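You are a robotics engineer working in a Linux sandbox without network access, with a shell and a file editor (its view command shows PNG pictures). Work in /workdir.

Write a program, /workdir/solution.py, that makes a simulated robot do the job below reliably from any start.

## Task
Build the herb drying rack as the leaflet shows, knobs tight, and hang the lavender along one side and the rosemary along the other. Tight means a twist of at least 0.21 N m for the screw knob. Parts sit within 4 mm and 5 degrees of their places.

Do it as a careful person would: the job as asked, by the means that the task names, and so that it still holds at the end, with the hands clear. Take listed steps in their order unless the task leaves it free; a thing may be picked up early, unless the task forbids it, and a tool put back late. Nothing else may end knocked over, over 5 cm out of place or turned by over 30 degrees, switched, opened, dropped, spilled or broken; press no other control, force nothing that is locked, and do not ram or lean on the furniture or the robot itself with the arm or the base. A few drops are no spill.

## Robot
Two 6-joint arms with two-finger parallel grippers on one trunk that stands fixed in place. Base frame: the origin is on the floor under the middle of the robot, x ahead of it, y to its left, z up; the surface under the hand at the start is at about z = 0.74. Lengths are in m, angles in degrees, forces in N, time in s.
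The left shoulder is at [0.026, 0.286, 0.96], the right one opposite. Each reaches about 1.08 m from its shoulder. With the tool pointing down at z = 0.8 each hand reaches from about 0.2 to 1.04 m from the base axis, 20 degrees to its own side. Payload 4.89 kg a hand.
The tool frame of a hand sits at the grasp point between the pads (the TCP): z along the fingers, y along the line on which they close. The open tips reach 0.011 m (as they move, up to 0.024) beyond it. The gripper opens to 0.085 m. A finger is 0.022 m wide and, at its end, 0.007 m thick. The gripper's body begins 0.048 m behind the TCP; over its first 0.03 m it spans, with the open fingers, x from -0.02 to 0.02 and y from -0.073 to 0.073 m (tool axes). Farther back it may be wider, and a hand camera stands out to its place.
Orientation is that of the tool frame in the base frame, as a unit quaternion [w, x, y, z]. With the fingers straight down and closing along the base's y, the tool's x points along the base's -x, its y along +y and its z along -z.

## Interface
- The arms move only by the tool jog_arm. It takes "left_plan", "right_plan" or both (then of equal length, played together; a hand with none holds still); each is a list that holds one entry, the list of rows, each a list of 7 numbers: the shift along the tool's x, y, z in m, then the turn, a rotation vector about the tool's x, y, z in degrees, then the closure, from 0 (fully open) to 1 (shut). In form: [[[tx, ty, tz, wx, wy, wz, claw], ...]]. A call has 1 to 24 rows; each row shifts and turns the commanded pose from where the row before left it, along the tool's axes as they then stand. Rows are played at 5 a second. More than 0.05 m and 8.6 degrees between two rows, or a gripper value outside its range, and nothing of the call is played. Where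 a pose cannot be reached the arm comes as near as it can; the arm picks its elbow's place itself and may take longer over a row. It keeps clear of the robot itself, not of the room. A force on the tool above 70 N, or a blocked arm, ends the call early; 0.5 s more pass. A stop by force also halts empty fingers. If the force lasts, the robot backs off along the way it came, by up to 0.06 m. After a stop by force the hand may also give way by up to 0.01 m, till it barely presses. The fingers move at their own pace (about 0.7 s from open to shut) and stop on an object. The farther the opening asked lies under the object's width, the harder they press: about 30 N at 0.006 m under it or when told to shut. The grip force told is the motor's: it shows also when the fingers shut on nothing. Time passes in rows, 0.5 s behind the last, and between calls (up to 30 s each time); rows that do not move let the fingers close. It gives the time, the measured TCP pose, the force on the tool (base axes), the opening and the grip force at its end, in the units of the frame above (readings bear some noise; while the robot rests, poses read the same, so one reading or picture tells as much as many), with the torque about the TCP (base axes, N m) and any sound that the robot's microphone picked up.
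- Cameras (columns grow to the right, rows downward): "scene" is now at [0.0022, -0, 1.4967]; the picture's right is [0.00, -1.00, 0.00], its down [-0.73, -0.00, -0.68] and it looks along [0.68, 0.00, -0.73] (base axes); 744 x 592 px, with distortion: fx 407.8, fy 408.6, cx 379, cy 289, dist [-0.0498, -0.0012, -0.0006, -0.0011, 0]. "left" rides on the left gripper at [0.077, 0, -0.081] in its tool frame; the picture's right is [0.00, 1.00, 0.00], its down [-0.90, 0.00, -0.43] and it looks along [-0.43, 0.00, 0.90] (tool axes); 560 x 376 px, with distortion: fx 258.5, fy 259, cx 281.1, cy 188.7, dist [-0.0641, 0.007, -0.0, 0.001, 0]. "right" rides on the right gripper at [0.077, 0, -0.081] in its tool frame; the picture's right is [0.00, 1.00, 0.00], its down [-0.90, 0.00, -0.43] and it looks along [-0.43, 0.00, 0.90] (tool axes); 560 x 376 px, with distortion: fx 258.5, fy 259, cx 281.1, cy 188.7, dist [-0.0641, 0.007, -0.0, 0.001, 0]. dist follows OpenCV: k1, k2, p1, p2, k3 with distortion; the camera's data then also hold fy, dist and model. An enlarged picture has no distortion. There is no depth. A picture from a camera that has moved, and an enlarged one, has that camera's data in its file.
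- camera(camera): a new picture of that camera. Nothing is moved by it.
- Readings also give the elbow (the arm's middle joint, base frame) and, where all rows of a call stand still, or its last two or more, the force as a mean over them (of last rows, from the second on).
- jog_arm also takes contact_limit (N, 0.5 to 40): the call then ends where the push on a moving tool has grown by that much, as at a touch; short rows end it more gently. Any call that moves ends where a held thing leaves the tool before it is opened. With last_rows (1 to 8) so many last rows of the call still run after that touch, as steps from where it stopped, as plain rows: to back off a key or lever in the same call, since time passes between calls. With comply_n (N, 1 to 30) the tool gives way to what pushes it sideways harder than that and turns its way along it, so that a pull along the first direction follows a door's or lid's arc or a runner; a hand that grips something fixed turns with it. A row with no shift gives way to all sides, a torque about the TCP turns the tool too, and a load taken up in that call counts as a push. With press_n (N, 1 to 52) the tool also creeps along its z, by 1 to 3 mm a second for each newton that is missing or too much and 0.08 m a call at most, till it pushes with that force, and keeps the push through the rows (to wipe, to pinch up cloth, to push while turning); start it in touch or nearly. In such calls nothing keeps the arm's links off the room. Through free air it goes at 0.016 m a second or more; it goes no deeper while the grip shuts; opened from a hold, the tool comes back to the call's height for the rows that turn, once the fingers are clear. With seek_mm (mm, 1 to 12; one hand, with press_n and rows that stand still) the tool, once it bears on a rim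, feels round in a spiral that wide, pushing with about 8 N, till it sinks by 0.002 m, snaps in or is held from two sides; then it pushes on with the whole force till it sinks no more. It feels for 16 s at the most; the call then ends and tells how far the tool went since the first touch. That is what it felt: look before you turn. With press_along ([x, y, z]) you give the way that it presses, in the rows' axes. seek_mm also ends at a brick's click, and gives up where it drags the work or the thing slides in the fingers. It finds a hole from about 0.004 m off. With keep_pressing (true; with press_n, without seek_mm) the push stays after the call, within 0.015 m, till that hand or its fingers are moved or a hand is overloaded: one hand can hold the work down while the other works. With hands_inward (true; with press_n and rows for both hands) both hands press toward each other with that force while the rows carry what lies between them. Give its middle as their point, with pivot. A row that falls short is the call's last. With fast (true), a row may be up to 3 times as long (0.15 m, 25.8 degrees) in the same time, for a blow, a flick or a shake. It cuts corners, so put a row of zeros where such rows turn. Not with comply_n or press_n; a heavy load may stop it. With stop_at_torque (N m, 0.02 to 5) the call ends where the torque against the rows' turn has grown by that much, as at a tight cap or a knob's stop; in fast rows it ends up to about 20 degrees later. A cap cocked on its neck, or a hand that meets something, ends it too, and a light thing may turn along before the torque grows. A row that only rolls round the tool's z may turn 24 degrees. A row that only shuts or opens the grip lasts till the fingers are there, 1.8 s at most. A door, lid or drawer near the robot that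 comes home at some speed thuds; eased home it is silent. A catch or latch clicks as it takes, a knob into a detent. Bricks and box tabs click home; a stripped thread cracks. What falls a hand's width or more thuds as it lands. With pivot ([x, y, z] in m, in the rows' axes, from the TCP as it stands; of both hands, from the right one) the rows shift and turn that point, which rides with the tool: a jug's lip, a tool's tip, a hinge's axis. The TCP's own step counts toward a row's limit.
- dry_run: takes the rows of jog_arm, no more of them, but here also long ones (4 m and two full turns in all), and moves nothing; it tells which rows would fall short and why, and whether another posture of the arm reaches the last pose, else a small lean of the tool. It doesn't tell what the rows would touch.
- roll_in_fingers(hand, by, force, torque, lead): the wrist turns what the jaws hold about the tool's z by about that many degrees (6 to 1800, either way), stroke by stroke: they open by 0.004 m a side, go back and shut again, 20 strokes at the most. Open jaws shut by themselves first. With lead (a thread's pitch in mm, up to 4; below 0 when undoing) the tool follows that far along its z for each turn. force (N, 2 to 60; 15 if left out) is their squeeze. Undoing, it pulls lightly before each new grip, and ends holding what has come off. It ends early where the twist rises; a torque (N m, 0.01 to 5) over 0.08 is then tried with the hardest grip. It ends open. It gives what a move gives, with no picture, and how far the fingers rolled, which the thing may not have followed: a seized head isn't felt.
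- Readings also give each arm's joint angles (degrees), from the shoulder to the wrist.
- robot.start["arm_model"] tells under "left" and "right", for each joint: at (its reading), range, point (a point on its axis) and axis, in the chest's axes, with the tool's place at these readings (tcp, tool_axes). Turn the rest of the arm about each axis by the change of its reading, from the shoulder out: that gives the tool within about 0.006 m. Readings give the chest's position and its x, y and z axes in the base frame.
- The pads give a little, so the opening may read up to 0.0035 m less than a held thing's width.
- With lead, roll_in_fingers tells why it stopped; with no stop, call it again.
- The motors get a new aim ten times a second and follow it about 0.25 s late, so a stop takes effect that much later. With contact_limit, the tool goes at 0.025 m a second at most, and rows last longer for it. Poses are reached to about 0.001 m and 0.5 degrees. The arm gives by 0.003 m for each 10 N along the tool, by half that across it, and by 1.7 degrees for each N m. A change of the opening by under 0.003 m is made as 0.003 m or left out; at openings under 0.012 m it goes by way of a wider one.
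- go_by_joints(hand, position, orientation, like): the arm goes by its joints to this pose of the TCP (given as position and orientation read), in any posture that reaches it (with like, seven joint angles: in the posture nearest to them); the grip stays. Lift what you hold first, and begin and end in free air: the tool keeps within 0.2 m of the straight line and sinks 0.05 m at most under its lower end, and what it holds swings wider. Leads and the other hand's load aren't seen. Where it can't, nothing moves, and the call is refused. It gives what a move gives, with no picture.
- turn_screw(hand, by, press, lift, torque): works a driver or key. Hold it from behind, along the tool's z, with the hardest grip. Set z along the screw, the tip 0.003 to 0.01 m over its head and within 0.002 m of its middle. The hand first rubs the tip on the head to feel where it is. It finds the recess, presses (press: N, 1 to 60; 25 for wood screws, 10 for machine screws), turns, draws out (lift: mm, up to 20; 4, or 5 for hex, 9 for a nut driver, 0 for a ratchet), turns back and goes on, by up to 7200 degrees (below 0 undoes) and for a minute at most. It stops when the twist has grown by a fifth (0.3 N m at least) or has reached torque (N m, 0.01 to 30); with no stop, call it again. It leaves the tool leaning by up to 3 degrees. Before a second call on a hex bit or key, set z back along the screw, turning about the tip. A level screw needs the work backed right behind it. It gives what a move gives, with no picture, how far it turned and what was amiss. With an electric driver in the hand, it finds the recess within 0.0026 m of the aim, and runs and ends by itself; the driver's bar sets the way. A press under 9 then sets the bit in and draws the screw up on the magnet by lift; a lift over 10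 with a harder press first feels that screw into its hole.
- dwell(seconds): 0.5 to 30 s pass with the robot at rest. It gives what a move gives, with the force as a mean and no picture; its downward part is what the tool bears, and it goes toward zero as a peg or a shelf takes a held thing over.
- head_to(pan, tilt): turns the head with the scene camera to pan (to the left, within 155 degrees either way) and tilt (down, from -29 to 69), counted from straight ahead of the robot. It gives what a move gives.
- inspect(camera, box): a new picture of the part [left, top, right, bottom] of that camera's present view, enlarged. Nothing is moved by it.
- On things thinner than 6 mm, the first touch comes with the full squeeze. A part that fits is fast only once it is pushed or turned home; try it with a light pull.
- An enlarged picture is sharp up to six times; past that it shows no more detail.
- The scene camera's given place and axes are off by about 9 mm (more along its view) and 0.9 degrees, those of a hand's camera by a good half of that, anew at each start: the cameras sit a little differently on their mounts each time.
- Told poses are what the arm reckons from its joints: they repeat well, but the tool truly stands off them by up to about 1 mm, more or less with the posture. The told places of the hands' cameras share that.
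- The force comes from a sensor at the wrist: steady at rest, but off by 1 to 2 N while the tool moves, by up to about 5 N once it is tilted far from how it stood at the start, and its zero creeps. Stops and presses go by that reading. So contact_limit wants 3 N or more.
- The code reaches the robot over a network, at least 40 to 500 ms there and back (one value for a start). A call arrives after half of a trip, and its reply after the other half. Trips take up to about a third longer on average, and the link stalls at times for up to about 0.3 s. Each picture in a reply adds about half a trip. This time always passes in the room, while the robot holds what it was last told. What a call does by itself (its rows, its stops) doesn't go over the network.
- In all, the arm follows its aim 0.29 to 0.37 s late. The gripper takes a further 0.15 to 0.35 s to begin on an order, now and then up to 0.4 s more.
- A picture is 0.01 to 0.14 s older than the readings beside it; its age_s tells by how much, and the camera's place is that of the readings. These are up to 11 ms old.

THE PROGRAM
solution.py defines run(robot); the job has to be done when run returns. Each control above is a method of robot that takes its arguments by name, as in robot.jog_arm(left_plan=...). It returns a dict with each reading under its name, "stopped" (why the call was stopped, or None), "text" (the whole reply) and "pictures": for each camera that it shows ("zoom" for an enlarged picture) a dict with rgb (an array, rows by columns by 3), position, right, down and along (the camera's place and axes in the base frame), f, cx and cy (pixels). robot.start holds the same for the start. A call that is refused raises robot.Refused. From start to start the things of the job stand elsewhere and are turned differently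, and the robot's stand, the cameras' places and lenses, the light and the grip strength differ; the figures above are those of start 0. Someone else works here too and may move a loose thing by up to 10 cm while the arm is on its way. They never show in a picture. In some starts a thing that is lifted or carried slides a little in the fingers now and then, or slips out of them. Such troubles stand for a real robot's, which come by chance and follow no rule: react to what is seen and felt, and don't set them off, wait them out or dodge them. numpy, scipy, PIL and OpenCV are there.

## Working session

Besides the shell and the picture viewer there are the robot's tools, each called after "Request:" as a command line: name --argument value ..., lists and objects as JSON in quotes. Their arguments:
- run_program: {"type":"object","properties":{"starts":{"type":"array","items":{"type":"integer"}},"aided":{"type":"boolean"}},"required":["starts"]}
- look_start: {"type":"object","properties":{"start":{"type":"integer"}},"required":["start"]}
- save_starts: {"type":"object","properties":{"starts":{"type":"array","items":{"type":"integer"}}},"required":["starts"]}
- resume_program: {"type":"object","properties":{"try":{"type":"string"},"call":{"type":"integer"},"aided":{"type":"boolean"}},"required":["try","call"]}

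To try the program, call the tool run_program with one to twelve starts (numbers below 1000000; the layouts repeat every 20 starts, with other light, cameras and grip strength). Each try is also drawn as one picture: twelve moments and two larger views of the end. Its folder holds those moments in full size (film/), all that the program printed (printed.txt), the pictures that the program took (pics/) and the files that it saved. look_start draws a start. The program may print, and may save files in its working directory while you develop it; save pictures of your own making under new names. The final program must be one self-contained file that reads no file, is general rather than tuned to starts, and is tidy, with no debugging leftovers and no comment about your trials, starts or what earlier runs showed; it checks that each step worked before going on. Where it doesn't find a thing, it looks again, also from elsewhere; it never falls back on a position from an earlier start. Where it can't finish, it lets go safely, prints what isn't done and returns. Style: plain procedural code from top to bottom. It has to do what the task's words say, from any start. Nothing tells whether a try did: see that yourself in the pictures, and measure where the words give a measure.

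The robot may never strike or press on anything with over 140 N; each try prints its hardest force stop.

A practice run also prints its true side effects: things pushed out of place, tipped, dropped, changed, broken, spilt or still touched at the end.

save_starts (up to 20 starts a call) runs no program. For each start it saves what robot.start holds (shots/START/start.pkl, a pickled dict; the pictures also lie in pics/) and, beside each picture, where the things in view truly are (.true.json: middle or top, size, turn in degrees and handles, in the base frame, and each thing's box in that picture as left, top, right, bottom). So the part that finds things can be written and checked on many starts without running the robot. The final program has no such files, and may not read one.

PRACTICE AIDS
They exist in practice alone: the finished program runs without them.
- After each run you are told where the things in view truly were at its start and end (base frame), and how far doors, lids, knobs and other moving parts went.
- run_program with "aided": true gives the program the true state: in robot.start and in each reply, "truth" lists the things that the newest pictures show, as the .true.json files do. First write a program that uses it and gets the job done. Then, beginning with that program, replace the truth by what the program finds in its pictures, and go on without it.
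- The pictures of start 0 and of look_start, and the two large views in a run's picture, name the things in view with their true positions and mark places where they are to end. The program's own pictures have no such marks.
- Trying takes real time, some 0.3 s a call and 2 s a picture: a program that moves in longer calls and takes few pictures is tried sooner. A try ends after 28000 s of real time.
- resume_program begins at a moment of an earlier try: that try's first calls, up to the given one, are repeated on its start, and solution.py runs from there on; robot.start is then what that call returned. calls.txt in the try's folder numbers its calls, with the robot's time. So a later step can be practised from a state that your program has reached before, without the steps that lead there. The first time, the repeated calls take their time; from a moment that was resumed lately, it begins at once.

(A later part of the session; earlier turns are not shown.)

```bash
cd /workdir && ls && wc -l src/*.py && cat mk.sh final.sh && cat src/a_head.py src/b_motion.py
```

```text
__pycache__
dev
final.sh
mk.sh
mont.py
pics
runs
shots
solution.py
src
start0
sub.py
tab.py
   81 src/a_head.py
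  227 src/b_motion.py
  343 src/c_vision.py
  136 src/d_finding.py
 1051 src/e_steps.py
   11 src/x_exp.py
   48 src/x_head.py
   41 src/z_debug.py
 1938 total
#!/bin/bash
# mk.sh [extra]: debug build
cd /workdir/src; cat a_head.py b_motion.py c_vision.py d_finding.py e_steps.py z_debug.py ${1:+x_head.py} $1 > ../solution.py; python3 -m py_compile ../solution.py
#!/bin/bash
# final.sh: the build without logging
cd /workdir/src; cat a_head.py b_motion.py c_vision.py d_finding.py e_steps.py | grep -v '#DBG$' > ../solution.py; python3 -m py_compile ../solution.py; python3 ../dev/names.py
"""Builds the herb drying rack and hangs the herbs on it.

The left hand builds the rack.  The right hand lifts each bunch by the lower end of its collar, and the left hand
takes it over by the upper end and hangs it.  Parts are found by their colour, then measured by fitting their edges.
Lengths are in m and angles in degrees.  Heights of parts count from the part's own top unless a name says otherwise.
"""
import re

import cv2
import numpy as np
from scipy.optimize import least_squares
from scipy.spatial.transform import Rotation

# The robot.
HANDS = ("left", "right")
OPEN = 0.085
UP = np.array([0.0, 0.0, 1.0])
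SHOULDERS = {"left": np.array([0.06, 0.42, 0.96]), "right": np.array([0.06, -0.42, 0.96])}
WRIST, WRIST_REACH, WRIST_YAW, RACK_REACH = 0.24, 0.905, 155, 0.85
CAMERA_PLACE = np.array([0.077, 0.0, -0.0812])
CAMERA_AXES = np.array([[0.0, 1.0, 0.0], [-0.90226, 0.0, -0.4312], [-0.4312, 0.0, 0.90226]])
MOUNT_SPREADS = [0.004, 0.004, 0.004, 0.4, 0.4, 0.4]
# Balls that cover the gripper's body, the wrist and the camera: x, y, z in the tool's frame, and the radius.
HAND_BALLS = [(0, -0.036, -0.06, 0.028), (0, 0.036, -0.06, 0.028), (0, 0, -0.1, 0.043), (0, 0, -0.15, 0.045),
              (0, 0, -0.2, 0.055), (0, 0, -0.25, 0.07), (0.045, 0, -0.11, 0.035), (0.085, 0, -0.1, 0.035)]

# The table's rough height and the stretch of it that is searched, and the parts.
TABLE, TABLE_LOW, TABLE_HIGH = 0.74, (0.3, -0.65), (1.05, 0.8)
TRAY_FLOOR, LEAFLET_BEHIND_TRAY, LEAFLET_BESIDE_MIDDLE, LEAFLET_SLOPE, LEAFLET_HEIGHT = 0.004, 0.012, -0.03, 0.25, 0.3
BASE_SIZE = (0.310, 0.120, 0.030)
RECESS_AT, RECESS_DEPTH = 0.055, 0.004
SOCKET_AT, SOCKET_DEPTH = 0.126, 0.0235
DISH_SIZE = (0.100, 0.058, 0.018)
POST_SIDE, POST_LENGTH, STUD_LENGTH = 0.022, 0.186, 0.0235
RAIL_SIZE = (0.284, 0.058, 0.012)
SLOTS_AT, POCKET_AT, POCKET_DEPTH = (-0.0615, -0.0135, 0.0345, 0.0825), 0.016, 0.003
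KNOB_HEIGHT, BOSS_HEIGHT, BOSS_RADIUS, KNOB_TORQUE, TIGHT_ENOUGH = 0.021, 0.004, 0.008, 0.3, 0.225
COLLAR_RADIUS, COLLAR_LENGTH, NECK_RADIUS, BUNCH_LENGTH = 0.0099, 0.018, 0.0043, 0.143
# The force with which a bunch is held, so that two hands at once do not crush it, and the openings that may be asked
# for that.  Asked for a wider one, the jaws may overlook the collar and drive on to that opening.
GENTLE_FORCE, GENTLE_OPENINGS, JAW_STIFFNESS = 9.0, (0.0143, 0.0156), 4500
HERBS, LONG = ("lavender", "rosemary"), ("dish", "post", "rail")
# The names of small parts while they lie on their side, and of those that stand on their head.
LYING = {"knob": "lying knob", "lavender": "lavender", "rosemary": "rosemary"}
STANDING, UPTURNED = "standing bunch", "upturned knob"
# The tool's axes in the frame of a lying part that it takes from above.
ACROSS = np.array([[0.0, 0.0, -1.0], [0.0, -1.0, 0.0], [-1.0, 0.0, 0.0]])
# A part that gets this far under its place without a touch has nothing beneath it.
NOT_BORNE = -0.006

# For each kind of part: the middle and the half sizes of its box, and how wide it is between the fingers.
EXTENTS = {"base": ((0, 0, -0.015), (0.155, 0.06, 0.015)), "dish": ((0, 0, -0.009), (0.05, 0.029, 0.009)),
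           "post": ((0, 0, -0.081), (0.011, 0.011, 0.105)), "rail": ((0, 0, -0.006), (0.142, 0.029, 0.006)),
           "knob": ((0, 0, -0.0105), (0.014, 0.014, 0.0105)), "lying post": ((0, 0, -0.011), (0.093, 0.011, 0.011)),
           **{herb: ((0, 0, -0.072), (0.016, 0.016, 0.072)) for herb in HERBS}}
EXTENTS["lying knob"] = EXTENTS[UPTURNED] = EXTENTS["knob"]
WIDTHS = {"dish": 0.058, "post": 0.022, "rail": 0.058, "knob": 0.0275, "lavender": 0.0194, "rosemary": 0.0194,
          "lying post": 0.022, "lying knob": 0.0275, UPTURNED: 2 * BOSS_RADIUS}
# How far the left hand's finger tips reach down each part.
DEPTHS = {"dish": 0.012, "post": 0.035, "rail": 0.0095, "knob": 0.0165, "lavender": 0.0095, "rosemary": 0.0095,
          "lying post": 0.018}

# Colours as hue, width of hue, least strength and least brightness; the cell size of views from above.
COLOURS = {"brown": (-38, 22, 0.12, 25), "wood": (-65, 16, 0.22, 45), "green": (-125, 34, 0.12, 0),
           "purple": (72, 28, 0.2, 0), "blue": (133, 30, 0.12, 0), "glossy brown": (-28, 36, 0.09, 25)}
CELL = 0.0025
# The least colour score with which a part counts as seen from close by.
LEAST_SCORES = {"base": 0.1, "dish": 0.26, "post": 0.2, "rail": 0.1, "knob": 0.36, "lavender": 0.26, "rosemary": 0.26,
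                "lying post": 0.25, "lying knob": 0.28}

# What is known while the program runs: the robot, its last reply, each hand's aim, the cameras' errors, the parts.
S = {}


class Trouble(Exception):
    """A step did not work out this time."""


class Missing(Exception):
    """A step cannot be done."""


# ---------------------------------------------------------------------------------------------------------- geometry
# A pose is a pair: a place and a matrix of axes.

def turn(vector):
    """The rotation by a rotation vector."""
    return cv2.Rodrigues(np.radians(np.asarray(vector, float)))[0]


def turn_between(a, b):
    """The rotation vector, in the axes a, that turns them into the axes b."""
    return Rotation.from_matrix(a.T @ b).as_rotvec(degrees=True)


def flat(x, y, z, yaw):
    return np.array([x, y, z]), turn([0, 0, yaw])


def down(yaw):
    """Tool axes with the fingers down; at yaw 0 they close along y and the camera is on the robot's side."""
    return turn([0, 0, yaw]) @ np.diag([-1.0, 1.0, -1.0])


def yaw_of(axes):
    return np.degrees(np.arctan2(-axes[0, 1], axes[1, 1]))


def lean_of(axes):
    return np.degrees(np.arccos(min(1.0, abs(axes[2, 2]))))


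def fold(angle, period, middle=0.0):
    return (angle - middle + period / 2) % period - period / 2 + middle


def at(pose, points):
    """Points given in a pose's own frame, seen from outside."""
    return np.asarray(points, float) @ pose[1].T + pose[0]


def within(pose, points):
    return (np.asarray(points, float) - pose[0]) @ pose[1]


def chain(a, b):
    return at(a, b[0]), a[1] @ b[1]


def inverse(pose):
    return -pose[0] @ pose[1], pose[1].T


def nudged(pose, change):
    """The pose shifted along and turned about its own axes."""
    return chain(pose, (change[:3], turn(change[3:6])))


def corners(middle, half):
    return np.asarray(middle) + np.array([[a, b, c] for a in (-1, 1) for b in (-1, 1) for c in (-1, 1)]) * half


def gap(a, b):
    """The level distance between two places."""
    return float(np.hypot(a[0] - b[0], a[1] - b[1]))


# ------------------------------------------------------------------------------------------------------------ motion

def told_tool(hand):
    w, x, y, z = S["reply"][hand + "_orientation"]
    return np.array(S["reply"][hand + "_position"]), Rotation.from_quat([x, y, z, w]).as_matrix()


def tool(hand):
    """The tool's pose, made to agree with the pose of its camera in the newest picture."""
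    place, axes = told_tool(hand)
    shift, twist = S["bias"][hand]
    return place + shift, twist @ axes


def opening(hand):
    return S["reply"][hand + "_grip_width"]


def squeeze(hand):
    return S["reply"][hand + "_gripper_force"]


def push(hand):
    """The force against the finger tips."""
    return -np.array(S["reply"][hand + "_wrist_force"]) @ tool(hand)[1][:, 2]


def tip_reach(width):
    """How far the finger tips reach beyond the tool's point at this opening."""
    return np.sqrt(0.0568 ** 2 - (width / 2 - 0.0055) ** 2) - 0.0324


def tilt_and_yaw(axes):
    """A tool's axes as a tilt about a level axis and a yaw that lies inside the wrist's range."""
    pivot = np.cross(-UP, axes[:, 2])
    tilt = pivot / max(np.linalg.norm(pivot), 1e-9) * np.degrees(np.arccos(np.clip(-axes[2, 2], -1, 1)))
    return np.r_[tilt[:2], fold(yaw_of(turn(-tilt) @ axes), 360, -20)]


def poses_between(start, goal, step):
    """Poses along the way from the start to the goal, at most a step apart."""
    first, last = (np.r_[place, tilt_and_yaw(axes)] for place, axes in (start, goal))
    way = last - first
    count = np.ceil(max(np.linalg.norm(way[:3]) / step, np.linalg.norm(way[3:]) / min(7.0, 400 * step), 1))
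    return [(np.array([x, y, z]), turn([tilt_x, tilt_y, 0]) @ down(yaw))
            for x, y, z, tilt_x, tilt_y, yaw in np.linspace(first, last, int(count) + 1)[1:]]


def rows_through(hand, goals, step):
    """Rows from the hand's aim through the goals."""
    poses = [S["aim"][hand]]
    for goal in goals:
        poses += poses_between(poses[-1], goal, step)
    return [[*within(a, b[0]), *turn_between(a[1], b[1])] for a, b in zip(poses, poses[1:])]


def play(plans, **options):
    """Plays rows of six numbers for one hand or both.  Tells whether they ran to their end."""
    count = max(len(rows) for rows in plans.values())
    for first in range(0, count, 24):
        part = {hand: (rows + [[0.0] * 6] * count)[first:min(count, first + 24)] for hand, rows in plans.items()}
        S["reply"] = S["robot"].jog_arm(**options, **{
            hand + "_plan": [[[float(v) for v in row] + [S["claw"][hand]] for row in rows]]
            for hand, rows in part.items()})
        for hand, rows in part.items():
            aim = S["aim"][hand]
            for row in rows:
                aim = nudged(aim, np.array(row))
            error = np.r_[within(aim, tool(hand)[0]), turn_between(aim[1], tool(hand)[1])]
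            lost = S["reply"]["stopped"] or "press_n" in options
            S["aim"][hand] = tool(hand) if lost else nudged(aim, 0.25 * error * (np.abs(rows).max() > 0))
            log_move(hand, options)  #DBG
        if S["reply"]["stopped"]:
            return False
    return True


def set_opening(hand, width):
    S["claw"][hand] = float(np.clip(1 - width / OPEN, 0, 1))


def move(hand, *poses, width=None, step=0.045):
    """Goes through the poses in free air."""
    if width is not None:
        set_opening(hand, width)
    if not play({hand: rows_through(hand, poses, step) + [[0.0] * 6]}):
        S["knocks"] += "force" in S["reply"]["stopped"]
        raise (Trouble if S["knocks"] < 3 else Missing)(f"the {hand} hand was stopped: {S['reply']['stopped']}")
    if np.linalg.norm(tool(hand)[0] - poses[-1][0]) > 0.006:
        raise Trouble(f"the {hand} hand fell short of its goal")


def feel(hand, *poses, limit=4.0, step=0.005):
    """Goes slowly through the poses.  Tells whether it met something on the way."""
    return not play({hand: rows_through(hand, poses, step)}, contact_limit=limit)


def grip(hand, width):
    set_opening(hand, width)
    play({hand: [[0.0] * 6]})
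    return opening(hand)


def raised(pose, by):
    return pose[0] + by * UP, pose[1]


def drawn_back(pose, by):
    return pose[0] - by * pose[1][:, 2], pose[1]


def at_height(pose, z):
    return np.array([pose[0][0], pose[0][1], z]), pose[1]


def reachable(hand, pose):
    return np.linalg.norm(pose[0] - WRIST * pose[1][:, 2] - SHOULDERS[hand]) < WRIST_REACH


def leaned(hand, pose):
    """The pose, leaned outward as far as the arm needs in order to reach it."""
    out = (pose[0] - SHOULDERS[hand]) * [1, 1, 0]
    for angle in range(40):
        axes = turn(angle * np.cross(out, UP) / np.linalg.norm(out)) @ pose[1]
        if reachable(hand, (pose[0], axes)):
            return pose[0], axes
    raise Trouble(f"a place is out of the {hand} arm's reach")


def clearance(pose, width):
    """How far a hand at this pose stays from the leaflet, from the rack and from the space under the rack."""
    balls = np.array(HAND_BALLS + [(0, s * (width / 2 + out), z, radius) for s in (-1, 1) for out, z, radius in (
        (0.002, tip_reach(width) - 0.011, 0.01), (0.012, -0.025, 0.016))])
    places, (tray, half) = at(pose, balls[:, :3]), S["tray"]
    heights = places[:, 2] - S["table"]
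    leaflet = tray[0][0] + half[0] + LEAFLET_BEHIND_TRAY + LEAFLET_SLOPE * heights
    beside = places[:, 1] - tray[0][1] - LEAFLET_BESIDE_MIDDLE
    room = [np.max([leaflet - places[:, 0], heights - LEAFLET_HEIGHT, beside], 0)]
    for (kind, _), part in [*S["placed"].items()] + [(("base", 0), S["base"])] * bool(S["base"]):
        middle, half = EXTENTS[kind]
        local = within(part, places) - middle
        room.append(np.linalg.norm(np.maximum(np.c_[np.abs(local[:, :2]), local[:, 2]] - half, 0), axis=1))
    return (np.array(room) - balls[:, 3]).min()


def travel(hand, goal, height, width=None):
    """Goes up, across at no less than the height over the table, and down to the goal."""
    z = S["table"] + height
    poses = [at_height(pose, z) for pose in (S["aim"][hand], goal) if pose[0][2] < z - 0.002]
    move(hand, *[leaned(hand, pose) for pose in poses + [goal]], width=width)


def park(*hands):
    """Takes the hands up and aside, out of the scene camera's view."""
    plans = {}
    for hand in hands:
        goal = np.array([0.4, 0.5 * np.sign(SHOULDERS[hand][1]), S["table"] + 0.41]), down(0)
        start = at_height(S["aim"][hand], max(S["aim"][hand][0][2], S["table"] + 0.3))
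        plans[hand] = rows_through(hand, [leaned(hand, start), goal], 0.045) + [[0.0] * 6]
    play(plans)
```

```bash
cd /workdir && cat src/c_vision.py
```

```text
# ---------------------------------------------------------------------------------------------------------- pictures

def pose_of(shot):
    u, _, vt = np.linalg.svd(np.array([shot["right"], shot["down"], shot["along"]]).T)
    return np.array(shot["position"]), u @ vt


def look(camera, points=None):
    """An undistorted picture, enlarged so that it just shows the points."""
    lens = S["lens"][camera]
    height, width = lens["rgb"].shape[:2]
    box = np.array([0, 0, width, height])
    if points is not None:
        told = S["scene"] if camera == "scene" else chain(tool(camera), (CAMERA_PLACE, CAMERA_AXES.T))
        seen = within(nudged(told, S["error"][camera]), np.reshape(points, (-1, 3)))
        xy = np.clip(seen[:, :2] / np.maximum(seen[:, 2:], 0.02), -1.3, 1.3)
        uv = xy * (1 + lens["dist"][0] * (xy ** 2).sum(1, keepdims=True)) * lens["f"] + [lens["cx"], lens["cy"]]
        size = box[2:] * np.clip(((np.ptp(uv, axis=0) + 8) / box[2:]).max(), 1 / 6, 1)
        corner = np.clip((uv.min(0) + uv.max(0) - size) / 2, 0, box[2:] - size)
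        box = np.r_[corner, corner + size]
    reply = S["robot"].inspect(camera=camera, box=[int(round(v)) for v in box])
    log_truth(reply)  #DBG
    shot = reply["pictures"]["zoom"]
    pic = {"camera": camera, "told": pose_of(shot), "rgb": shot["rgb"], "f": shot["f"],
           "middle": np.array([shot["cx"], shot["cy"]])}
    pic["pose"] = nudged(pic["told"], S["error"][camera])
    if camera == "scene":
        S["scene"] = pic["told"]
    else:
        pic["tool"] = chain(pic["told"], inverse((CAMERA_PLACE, CAMERA_AXES.T)))
        pic["opening"] = opening(camera)
        place, axes = told_tool(camera)
        S["bias"][camera] = pic["tool"][0] - place, pic["tool"][1] @ axes.T
    log_pic(pic)  #DBG
    return pic


def project(pic, points, pose=None):
    seen = within(pose or pic["pose"], points)
    return seen[..., :2] / np.maximum(seen[..., 2:], 1e-3) * pic["f"] + pic["middle"]


def sample(image, uv):
    uv = uv.astype(np.float32)
    return cv2.remap(image, uv[..., 0], uv[..., 1], cv2.INTER_LINEAR, borderMode=cv2.BORDER_REPLICATE)


def covered(pic, bodies):
    """A mask of what lies behind these bodies, each given by points that span it."""
    mask = np.zeros(pic["rgb"].shape[:2], np.uint8)
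    for points in bodies:
        cv2.fillConvexPoly(mask, cv2.convexHull(project(pic, points).clip(-5000, 5000).astype(np.int32)), 1)
    return cv2.dilate(mask, np.ones((5, 5)))


def in_view(pic, points, past_fingers=True):
    """Which of the points lie in the picture and are not hidden by the camera's own gripper or by what it holds."""
    uv = project(pic, points)
    seen = ((uv > 3) & (uv < np.array(pic["rgb"].shape[1::-1]) - 4)).all(-1)
    if "held" in pic:
        seen &= sample(pic["held"], uv[None])[0] == 0
    if "tool" in pic and past_fingers:
        eye, local = within(pic["tool"], pic["pose"][0]), within(pic["tool"], points)
        half, tip = pic["opening"] / 2, tip_reach(pic["opening"])
        slant = (half - 0.0055) / (tip + 0.0324)
        for x in (0.018, 0.011, 0.0, -0.011):
            share = (eye[0] - x) / np.maximum(eye[0] - local[..., 0], 1e-6)
            y = np.abs(eye[1] + share * (local[..., 1] - eye[1])) - half
            back = tip - eye[2] - share * (local[..., 2] - eye[2])
            finger = (x < 0.012) & (back > -0.001) & (y > 0.0005) & (y < 0.009 + 0.4 * back)
            linkage = (back > 0.033) & (y > -0.0005 - slant * (back - 0.036)) & (y < back - 0.008)
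            seen &= ~((share < 1) & (finger | linkage))
    return seen


# ------------------------------------------------------------------------------------------------------ edge fitting
# An outline is an array of short strokes, each a pair of points on an edge of the part.

def line(a, b, count, trim=0.1):
    a, b = np.array(a, float), np.array(b, float)
    points = a + (b - a) * np.linspace(trim, 1 - trim, count)[:, None]
    return np.stack([points, points + (b - a) / np.linalg.norm(b - a) * 1e-4], 1)


def ring(middle, radius, count, first=0.0, last=360.0):
    angles = np.radians(first + (last - first) * (np.arange(count)[:, None] + 0.5) / count + [0, 0.5])
    return middle + radius * np.stack([np.cos(angles), np.sin(angles), 0 * angles], -1)


def frame(middle, half_x, half_y, count_x, count_y, trim=0.1):
    ends = middle + np.array([[-1, -1, 0], [1, -1, 0], [1, 1, 0], [-1, 1, 0], [-1, -1, 0]]) * [half_x, half_y, 0]
    return np.concatenate([line(ends[k], ends[k + 1], (count_x, count_y)[k % 2], trim) for k in range(4)])


def flanks(eye, radius, top, bottom, count):
    """The two lines where an upright cylinder turns out of sight."""
    away = np.arctan2(eye[1], eye[0])
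    spread = np.arccos(min(1.0, radius / max(np.hypot(eye[0], eye[1]), 1e-6)))
    feet = [radius * np.array([np.cos(away + s * spread), np.sin(away + s * spread), 0]) for s in (-1, 1)]
    return np.concatenate([line(foot + top * UP, foot + bottom * UP, count) for foot in feet])


def edges_near(pic, strokes, normals, reach):
    """The offsets, in pixels along each stroke's normal, and the strengths of the likeliest edges near it."""
    if "smooth" not in pic:
        pic["smooth"] = cv2.GaussianBlur(12 * np.sqrt(pic["rgb"].astype(np.float32) + 4), (0, 0), 0.9)
    steps = np.arange(-np.ceil(reach) - 1.5, np.ceil(reach) + 1.6, 0.5)
    across = strokes[:, :1] + normals[:, None] * steps[:, None]
    along = normals[:, None, ::-1] * [1, -1]
    profile = np.mean([sample(pic["smooth"], across + k * along) for k in (-3, -1, 1, 3)], 0)
    slope = np.linalg.norm(profile[:, 2:] - profile[:, :-2], axis=2)
    a, b, c = slope[:, :-2], slope[:, 1:-1], slope[:, 2:]
    strength = ((b > a) & (b >= c) & (b > 1.6)) * b / (b + 5)
    offset = steps[2:-2] + np.clip(0.25 * (a - c) / np.minimum(a - 2 * b + c, -1e-6), -0.5, 0.5)
    likeliest = np.argsort(-strength * np.exp(-(steps[2:-2] / reach) ** 2), axis=1)[:, :10]
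    return np.take_along_axis(offset, likeliest, 1), np.take_along_axis(strength, likeliest, 1)


def matches(offsets, strengths, shifts, width=1.0):
    """How well each stroke, once it is shifted, matches each of the edges near it."""
    return strengths / (1 + ((offsets - shifts[..., None]) / (1.5 * width)) ** 2) ** 2


def best_of_many(offsets, strengths, slopes, gain):
    """Scatters guesses widely, then ever more narrowly around the best of them.  Gives the very best."""
    dice, count = np.random.default_rng(0), slopes.shape[1]
    guesses = np.r_[np.zeros((1, count)), 1.3 * dice.normal(size=(1500, count))]
    offsets, strengths = offsets.astype(np.float32), strengths.astype(np.float32)
    for width in (3.0, 2.2, 1.6, 1.2, 1.0):
        match = matches(offsets, strengths, (guesses @ slopes.T).astype(np.float32), width).max(2)
        best = guesses[np.argsort(0.5 * (guesses ** 2).sum(1) - gain * match.sum(1))[:40]]
        scatter = np.linalg.cholesky(np.linalg.inv(slopes.T @ slopes / len(slopes) / width ** 2 + np.eye(count)))
        guesses = np.r_[best, np.repeat(best, 14, 0) + 0.7 * dice.normal(size=(560, count)) @ scatter.T]
    return best[0]


def fit_edges(pics, model, spreads, past_fingers=True):
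    """Finds the numbers, each expected within its spread of zero, that lay a model's outlines on the pictures' edges.

    model(numbers) gives for each picture the outline and the camera's pose.  Gives the numbers, their support (the
    share of the visible strokes that lie on an edge, in the worst picture), and a merit by which fits are compared.
    """
    spreads, numbers = np.array(spreads, float), np.zeros(len(spreads))
    for wide in (True, False, False):
        steps = np.r_[[0 * numbers], np.eye(len(numbers)) / 50]
        found, models = [], [model((numbers + step) * spreads) for step in steps]
        for pic, shapes in zip(pics, zip(*models)):
            (outline, pose), (uv, *moved) = shapes[0], [project(pic, *shape) for shape in shapes]
            normals = (uv[:, 1] - uv[:, 0])[:, ::-1] * [-1, 1]
            normals /= np.linalg.norm(normals, axis=1, keepdims=True) + 1e-12
            slopes = 50 * ((np.array(moved) - uv)[:, :, 0] * normals).sum(2).T
            noise = 0.4 + 0.00015 * pic["f"] / np.median(np.linalg.norm(outline[:, 0] - pose[0], axis=1))
            reach = np.clip(3 * np.percentile(np.linalg.norm(slopes, axis=1), 90) * wide, 2 + 4 * noise, 90)
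            offsets, strengths = edges_near(pic, uv, normals, reach)
            seen = in_view({**pic, "pose": pose}, outline[:, 0], past_fingers)
            found.append((offsets / noise, strengths * seen[:, None], slopes / noise, seen))
        offsets, strengths, slopes, seen = (np.concatenate(part) for part in zip(*found))
        gain, rows = min(1.0, 40 / max(seen.sum(), 1)), np.arange(len(seen))
        change = best_of_many(offsets, strengths, slopes, 1.5 * gain) if wide else 0 * numbers
        for _ in range(4):
            match = matches(offsets, strengths, slopes @ change)
            nearest = rows, match.argmax(1)
            weighted = slopes.T * 1.5 * gain * match[nearest]
            change = np.linalg.solve(weighted @ slopes + np.eye(len(numbers)), weighted @ offsets[nearest] - numbers)
        numbers = numbers + change
    on_edge = ((np.abs(offsets - (slopes @ change)[:, None]) < 1.6) & (strengths > 0)).any(1)
    merit = (match[nearest].sum() - 0.3 * seen.sum()) * min(1.0, 40 / len(seen)) * 1.5 - 0.5 * numbers @ numbers
    log_fit(pics, [project(pic, *shape) for pic, shape in zip(pics, model(numbers * spreads))], on_edge, seen)  #DBG
    shares = np.split(on_edge, np.cumsum([len(entry[3]) for entry in found])[:-1])
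    return numbers * spreads, min(hit.sum() / max(entry[3].sum(), 12) for hit, entry in zip(shares, found)), merit


def fit_part(pics, outline, starts, spreads):
    """The pose of a part that fits the pictures best, sought near each of the starts, and the share on its edges.

    outline(eye) is the part's outline as seen from a place in its own frame.
    """
    def fit(pose, spreads):
        shapes = [outline(within(pose, pic["pose"][0])) for pic in pics]
        change, support, merit = fit_edges(
            pics, lambda v: [(at(nudged(pose, v), shape), pic["pose"]) for shape, pic in zip(shapes, pics)], spreads)
        return nudged(pose, change), support, merit

    fits = [fit(start, spreads) for start in starts]
    part, support, merit = max([fits[0][:2] + (fits[0][2] + 1,)] + fits[1:], key=lambda fit: fit[2])
    log_job(pics, outline, starts, spreads, part, support, merit)  #DBG
    return part, support


def around(pose, *steps):
    """The pose nudged by all combinations of the steps, given for each of its six freedoms; the least nudge first."""
    changes = np.stack(np.meshgrid(*steps, *[[0]] * (6 - len(steps))), -1).reshape(-1, 6)
    order = np.linalg.norm(changes * [1, 1, 1, 0.001, 0.001, 0.001], axis=1).argsort()
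    return [nudged(pose, change) for change in changes[order]]


def lying(shift, spin):
    """Spreads for a part that rests flat at a known height."""
    return [shift, shift, 0.0003, 0.05, 0.05, spin]


# ---------------------------------------------------------------------------------------------- outlines of the parts

def pad_outline(width):
    half, tip, strokes = width / 2, tip_reach(width), []
    slant = np.array([0.066, tip + 0.081]) / np.hypot(0.066, tip + 0.081)
    crest_x, crest_z = 0.006 + 0.005 * slant[1], tip - 0.005 + 0.005 * slant[0]
    for inner, rubber, outer in np.outer((-1, 1), half + np.array([0, 0.0015, 0.0065])):
        strokes += [line((-0.006, inner, tip), (0.006, inner, tip), 10),
                    line((-0.011, inner, tip - 0.005), (-0.011, inner, tip - 0.022), 10),
                    line((0.011, outer, tip - 0.005), (0.011, outer, tip - 0.0375), 10),
                    line((0.011, rubber, tip - 0.005), (0.011, rubber, tip - 0.0375), 8),
                    line((crest_x, inner, crest_z), (crest_x, outer, crest_z), 8, 0.2),
                    line((0.011, rubber, tip - 0.0375), (0.011, outer, tip - 0.0375), 5, 0.2)]
    return np.concatenate(strokes)


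def box_outline(eye, size, top, foot, rounding, counts):
    """For each side of a box its foot where the side faces the eye, and else its top."""
    half, strokes = np.array(size) / 2, []
    for axis, side in ((0, -1), (0, 1), (1, -1), (1, 1)):
        out, along = side * np.eye(3)[axis], np.eye(3)[1 - axis] * (half[1 - axis] - rounding)
        middle = out * half[axis] + UP * (foot if eye @ out - half[axis] > 0.02 * eye[2] else top)
        strokes.append(line(middle - along, middle + along, counts[axis], 0.03))
    return np.concatenate(strokes)


def base_outline(eye):
    """The sides, and the sockets and recesses that are still empty."""
    strokes = [box_outline(eye, BASE_SIZE, 0.0, foot, 0.002, (9, 13)) for foot in (0.0, -BASE_SIZE[2])]
    for side in (-1, 1):
        if ("post", side) not in S["placed"]:
            strokes.append(frame((side * SOCKET_AT, 0, 0), 0.0113, 0.0113, 5, 5, 0.15))
        if ("dish", side) not in S["placed"]:
            strokes.append(frame((side * RECESS_AT, 0, 0), 0.0513, 0.0303, 8, 5))
    return np.concatenate(strokes)


def dish_outline(eye):
    if eye[2] < 0:
        under = other_side("dish")
        return at(under, box_outline(within(under, eye), DISH_SIZE, -0.002, -DISH_SIZE[2], 0.007, (12, 16)))
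    return box_outline(eye, DISH_SIZE, -0.0004, 0.004 - DISH_SIZE[2], 0.007, (12, 16))


def post_outline(eye):
    """The top and the two long edges that bound the shaft; the origin is the middle of the wooden top."""
    half = POST_SIDE / 2
    feet = np.array([[-1, -1, 0], [1, -1, 0], [1, 1, 0], [-1, 1, 0]]) * (half - 0.0002)
    bearing = fold(np.degrees(np.arctan2(feet[:, 1] - eye[1], feet[:, 0] - eye[0])), 360,
                   np.degrees(np.arctan2(-eye[1], -eye[0])))
    strokes = [frame((0, 0, -0.0003), half - 0.0002, half - 0.0002, 6, 6, 0.15), stud_outline(eye)]
    if np.hypot(eye[0], eye[1]) > 0.03:
        strokes += [line(foot, foot - 0.15 * UP, 12, 0.03) for foot in feet[[bearing.argmin(), bearing.argmax()]]]
    return np.concatenate(strokes)


def stud_outline(eye):
    """The tip, and the flanks down to where the rail begins; the origin is that of the post."""
    away = np.degrees(np.arctan2(eye[1], eye[0]))
    return np.concatenate([ring(STUD_LENGTH * UP, 0.002, 6, away + 135, away + 225),
                           ring(STUD_LENGTH * UP, 0.002, 4, away - 60, away + 60),
                           flanks(eye, 0.003, STUD_LENGTH - 0.001, RAIL_SIZE[2] + 0.001, 6)])


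def held_post_outline(eye):
    """What the hand's camera, on the post's -x side, sees of it between and below the fingers."""
    half = POST_SIDE / 2 - 0.0002
    strokes = [line((x, -0.009, z), (x, 0.009, z), 12, 0) for x, z in (
        (half, -0.0003), (-half, -0.0003), (-half, 0.0012 - POST_LENGTH))]
    strokes += [line((-half, y, -0.045), (-half, y, 0.01 - POST_LENGTH), 10, 0) for y in (-half, half)]
    return np.concatenate(strokes + [stud_outline(eye), ring(STUD_LENGTH * UP, 0.002, 8)])


def rail_outline(eye):
    """The face that is toward the eye, with the holes and the slots.  Only the top has pockets around the slots."""
    length, half = RAIL_SIZE[0] / 2, RAIL_SIZE[1] / 2
    notches = [(0.006, 0.0096, -POCKET_DEPTH, 2), (0.011, 0.005, 0, 4)] if eye[2] > 0 else [(0.006, 0.0096, 0, 3)]
    strokes = []
    for s in (-1, 1):
        stops = sorted([-length, length] + [s * x + t for x in SLOTS_AT for t in (-0.006, 0.006)])
        strokes += [line((s * length, -half, 0), (s * length, half, 0), 8), ring((s * SOCKET_AT, 0, 0), 0.00375, 12)]
        strokes += [line((a, s * half, 0), (b, s * half, 0), 6) for a, b in zip(stops[::2], stops[1::2])]
        for x in s * np.array(SLOTS_AT):
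            for wide, y, z, count in notches:
                strokes.append(line((x - wide, s * y, z), (x + wide, s * y, z), count, 0.6 / count))
                strokes += [line((x + t, s * y, z), (x + t, s * 0.027, z), 3, 0.2) for t in (-wide, wide)]
    return np.concatenate(strokes) - RAIL_SIZE[2] * UP * (eye[2] <= 0)


def rail_end_outline(side):
    """An outline of just one end of the rail, with the hole for the stud."""
    def outline(eye):
        ends = frame((side * (RAIL_SIZE[0] / 2 - 0.022), 0, 0), 0.022, RAIL_SIZE[1] / 2, 12, 12, 0.04)
        return np.concatenate([ends[side * ends[:, 0, 0] > RAIL_SIZE[0] / 2 - 0.043],
                               ring((side * SOCKET_AT, 0, 0), 0.00375, 8)])
    return outline


def knob_outline(eye):
    """The edge of the top, and those stretches of the belly and of the foot that face the eye."""
    away, slant = np.degrees(np.arctan2(eye[1], eye[0])), max(np.hypot(eye[0], eye[1]) / abs(eye[2]), 0.1)
    belly, foot = np.degrees(np.arccos([-0.1 / slant, 0.1 / slant]))
    return np.concatenate([ring(-0.0017 * UP, 0.0127, 24), ring(-0.006 * UP, 0.0136, 16, away - belly, away + belly),
                           ring(-0.017 * UP, 0.0132, int(foot / 6), away - foot, away + foot)])


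def fallen_knob_outline(eye):
    """Seen from below, the foot and the brass boss with its hole.  From the side, the flanks and the near rims."""
    away, foot = np.degrees(np.arctan2(eye[1], eye[0])), BOSS_HEIGHT - KNOB_HEIGHT
    if -eye[2] > np.hypot(eye[0], eye[1]):
        return np.concatenate([ring(foot * UP, 0.0132, 20), ring(-KNOB_HEIGHT * UP, BOSS_RADIUS, 16),
                               ring(-KNOB_HEIGHT * UP, 0.003, 10)])
    return np.concatenate([flanks(eye, 0.0136, -0.005, foot, 6), flanks(eye, BOSS_RADIUS, foot, -KNOB_HEIGHT, 3),
                           ring(foot * UP, 0.0132, 12, away - 75, away + 75),
                           ring(-KNOB_HEIGHT * UP, BOSS_RADIUS, 8, away - 70, away + 70),
                           ring(-0.0017 * UP, 0.0127, 12, away - 75, away + 75)])


def lying_post_outline(eye):
    """The shaft, along x; the origin is the middle of the face that is up."""
    return box_outline(eye, (POST_LENGTH, POST_SIDE), 0.0, -POST_SIDE, 0.001, (6, 16))


def collar_outline(eye):
    """The collar's upper half; the origin is the middle of the collar's end, and the herbs lie along -z."""
    away = np.degrees(np.arctan2(eye[1], eye[0]))
    strokes = [ring(0 * UP, COLLAR_RADIUS, 12, away - 75, away + 75)]
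    if eye[2] > 0:
        strokes.append(ring(0 * UP, COLLAR_RADIUS, 16, away + 90, away + 270))
    if np.hypot(eye[0], eye[1]) > 0.03:
        strokes.append(flanks(eye, COLLAR_RADIUS, 0, -COLLAR_LENGTH * 0.6, 6))
    return np.concatenate(strokes)


def bunch_outline(eye):
    """The collar and the neck."""
    away, end = np.degrees(np.arctan2(eye[1], eye[0])), -COLLAR_LENGTH
    strokes = [collar_outline(eye), ring(end * UP, COLLAR_RADIUS - 0.0003, 12, away - 75, away + 75),
               flanks(eye, NECK_RADIUS, end - 0.014, end - 0.03, 8)]
    if eye[2] < end:
        strokes += [ring(end * UP, COLLAR_RADIUS - 0.0003, 5, away + a, away + a + 45) for a in (100, 215)]
    return np.concatenate(strokes)
```

```bash
cd /workdir && cat src/d_finding.py
```

```text
# ---------------------------------------------------------------------------------------------------- finding by colour

def chroma(rgb):
    """Each pixel's tint as a complex number: how much redder, and how much bluer, than green it is."""
    logs = np.log(cv2.GaussianBlur(rgb.astype(np.float32), (0, 0), 0.8) + 6)
    return logs[..., 0] - logs[..., 1] + 1j * (logs[..., 2] - logs[..., 1])


def grey_point(shot):
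    """The tint that the grey table top has in one of the first pictures."""
    pic = {"pose": pose_of(shot), "rgb": shot["rgb"], "f": shot["f"], "middle": np.array([shot["cx"], shot["cy"]])}
    grid = plan_grid((0.45, TABLE_LOW[1]), TABLE_HIGH)[::3, ::3].reshape(-1, 2)
    points = np.c_[grid, np.full(len(grid), TABLE)]
    column, row = project(pic, points[in_view(pic, points)]).astype(int).T
    light = shot["rgb"].max(2)[row, column]
    tint = chroma(shot["rgb"])[row, column][light >= np.median(light)]
    grey = np.median(tint.real) + 1j * np.median(tint.imag)
    for radius in (0.2, 0.12, 0.08):
        grey = tint[np.abs(tint - grey) < radius].mean()
    return grey


def colour_map(pic, name):
    """How well each pixel matches a colour, from 0 to 1."""
    if name not in pic:
        tint, light = chroma(pic["rgb"]) - S["grey"][pic["camera"]], pic["rgb"].max(2).astype(float)
        if name == "pale":
            match = np.clip((0.22 - np.abs(tint)) / 0.08, 0, 1) * np.clip((light - 40) / 20, 0, 1)
        else:
            hue, width, least, darkest = COLOURS[name]
            match = np.clip(2 - 2 * np.abs(fold(np.angle(tint, deg=True) - hue, 360)) / width, 0, 1)
            match *= np.clip((np.abs(tint) - least) / 0.08, 0, 1) * np.clip((light - darkest) / 15, 0, 1)
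        pic[name] = match.astype(np.float32)
    return pic[name]


def plan_grid(low, high):
    return np.stack(np.meshgrid(*(np.arange(a, b, CELL) for a, b in zip(low[:2], high[:2])), indexing="ij"), -1)


def plan_view(pic, colour, grid, z):
    """The colour as seen from straight above, for what lies at the height z.

    What is out of view, or hidden by parts that are in their places, counts a half.  Things may lie on the dishes.
    """
    points = np.dstack([grid, np.full(grid.shape[:2], z)])
    blur = 0.4 * CELL * pic["f"] / max(pic["pose"][0][2] - z, 0.05)
    if colour == "edge":
        logs = cv2.GaussianBlur(np.log(pic["rgb"].max(2).astype(np.float32) + 10), (0, 0), blur + 0.6)
        slope = np.hypot(*np.gradient(sample(logs, project(pic, points))))
        view = np.clip(cv2.dilate(slope, np.ones((3, 3))) / 0.02 - 1, 0, 1)
    else:
        view = sample(cv2.GaussianBlur(colour_map(pic, colour), (0, 0), blur), project(pic, points))
    rack = covered(pic, [at(pose, corners(*EXTENTS[kind])) for (kind, _), pose in S["placed"].items()
                         if kind != "dish" or colour in ("pale", "edge")])
    return np.where(in_view(pic, points) & (sample(rack, project(pic, points)) == 0), view, 0.5).astype(np.float32)


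def patch(half_x, half_y, x=0.0, y=0.0):
    cells = plan_grid((-half_x, -half_y), (half_x, half_y)).reshape(-1, 2)
    return cells - cells.mean(0) + [x, y]


def sides(half_x, half_y, width):
    """Four strips around a rectangle."""
    return [strip for s in (-1, 1) for strip in (patch(half_x, width / 2, 0, s * (half_y + width / 2)),
                                                 patch(width / 2, half_y, s * (half_x + width / 2), 0))]


def pattern(kind):
    """A part's looks, and the yaws to try.

    The looks are layers of (colour, height over the support, weight, points); at a weight under 0 the colour is absent.
    With two heights, the colour counts where it is seen at both: that is the footprint of an upright box.
    """
    if kind in ("base", "rail"):
        colour, z, weight, (x, y, _) = {"base": ("glossy brown", (0.0, BASE_SIZE[2]), -1, BASE_SIZE),
                                        "rail": ("wood", RAIL_SIZE[2] / 2, -0.65, RAIL_SIZE)}[kind]
        return ([(colour, z, 1, patch(x / 4, y / 2, s * x / 4)) for s in (-1, 1)]
                + [(colour, z, weight, strip) for strip in sides(x / 2 + 0.003, y / 2 + 0.003, 0.012)],
                range(0, 180, 4))
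    if kind == "dish":
        return ([("pale", 0.012, 1, patch(0.046, 0.025)), ("edge", 0.004, -0.4, patch(0.03, 0.01)),
                 ("pale", 0.012, -0.5, np.concatenate(sides(0.053, 0.033, 0.007)))]
                + [("edge", 0.016, 1, strip) for strip in sides(0.048, 0.027, 0.003)]), range(0, 180, 6)
    if kind == "lying post":
        return ([("wood", 0.018, 1, patch(0.042, 0.007, s * 0.045)) for s in (-1, 1)]
                + [("wood", 0.018, -1, strip) for strip in sides(0.1, 0.018, 0.008)]), range(0, 180, 3)
    if kind == "lying knob":
        return [("blue", 0.012, -1, patch(0.009, 0.009)), ("brown", 0.012, 1, patch(0.012, 0.012)),
                ("brown", 0.012, -1, np.concatenate(sides(0.019, 0.019, 0.007)))], [180]
    if kind == "knob":
        return ([("brown", 0.012, 1, patch(0.008, 0.008)), ("wood", 0.012, -1, patch(0.016, 0.016))]
                + [("brown", 0.012, -1, strip) for strip in sides(0.019, 0.019, 0.007)]), [0]
    if kind == "post":
        return ([("wood", z, 1, patch(0.008, 0.008)) for z in (0.01, 0.07, 0.13, 0.183)]
                + [("wood", z, -1, np.concatenate(sides(h, h, 0.007))) for z, h in ((0, 0.02), (0.186, 0.014))]), [0]
    head, other = ("purple", "green") if kind == "lavender" else ("green", "purple")
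    return ([("wood", 0.01, 1, patch(0.008, 0.003, 0.009, s * 0.005)) for s in (-1, 1)]
            + [("wood", 0.01, -1, patch(0.004, 0.008, -0.008)), ("green", 0.01, -1, patch(0.005, 0.003, -0.011)),
               ("pale", 0.011, -1, patch(0.008, 0.002, 0.03)), ("pale", 0.012, -1, patch(0.03, 0.003, 0.07)),
               ("wood", 0.01, -1, np.concatenate([patch(0.012, 0.003, 0.034, s * 0.01) for s in (-1, 1)])),
               (head, 0.014, 1, patch(0.014, 0.008, 0.112)),
               (other, 0.014, -1, patch(0.014, 0.008, 0.112))]), range(0, 360, 4)


def search(pic, kind, low, high, floor):
    """The places between low and high where the picture shows such a part, as (score, x, y, yaw), the best first."""
    layers, yaws = pattern(kind)
    size = int(max(np.linalg.norm(points, axis=1).max() for *_, points in layers) / CELL) + 2
    grid = plan_grid(np.array(low[:2]) - size * CELL, np.array(high[:2]) + size * CELL)
    views = {(colour, z): np.min([plan_view(pic, colour, grid, height) for height in floor + np.ravel(z)], 0)
             for colour, z in {layer[:2] for layer in layers}}
    best, best_yaw = np.zeros(grid.shape[:2]), np.zeros(grid.shape[:2])
    for yaw in yaws:
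        score = 1.0
        for colour, z, weight, points in layers:
            cells = np.rint(points @ turn([0, 0, yaw])[:2, :2].T / CELL).astype(int)
            first = np.minimum(cells.min(0), 0)
            kernel = np.zeros(np.maximum(cells.max(0), 0) - first + 1, np.float32)
            np.add.at(kernel, tuple((cells - first).T), 1 / len(points))
            share = cv2.filter2D(views[colour, z], -1, kernel, anchor=(int(-first[1]), int(-first[0])))
            score = score * ((weight < 0) + weight * share)
        best_yaw[score > best] = yaw
        best = np.maximum(best, score)
    best, best_yaw, grid = (a[size:-size, size:-size] for a in (best, best_yaw, grid))
    found, apart = [], {"base": 0.1, "rail": 0.1, "dish": 0.05, "post": 0.05, "lying post": 0.05}.get(kind, 0.024)
    while best.max() > 0.1 and len(found) < 10:
        cell = np.unravel_index(best.argmax(), best.shape)
        found.append((best[cell], *grid[cell], best_yaw[cell]))
        best[np.linalg.norm(grid - grid[cell], axis=2) < apart] = 0
    return found
```

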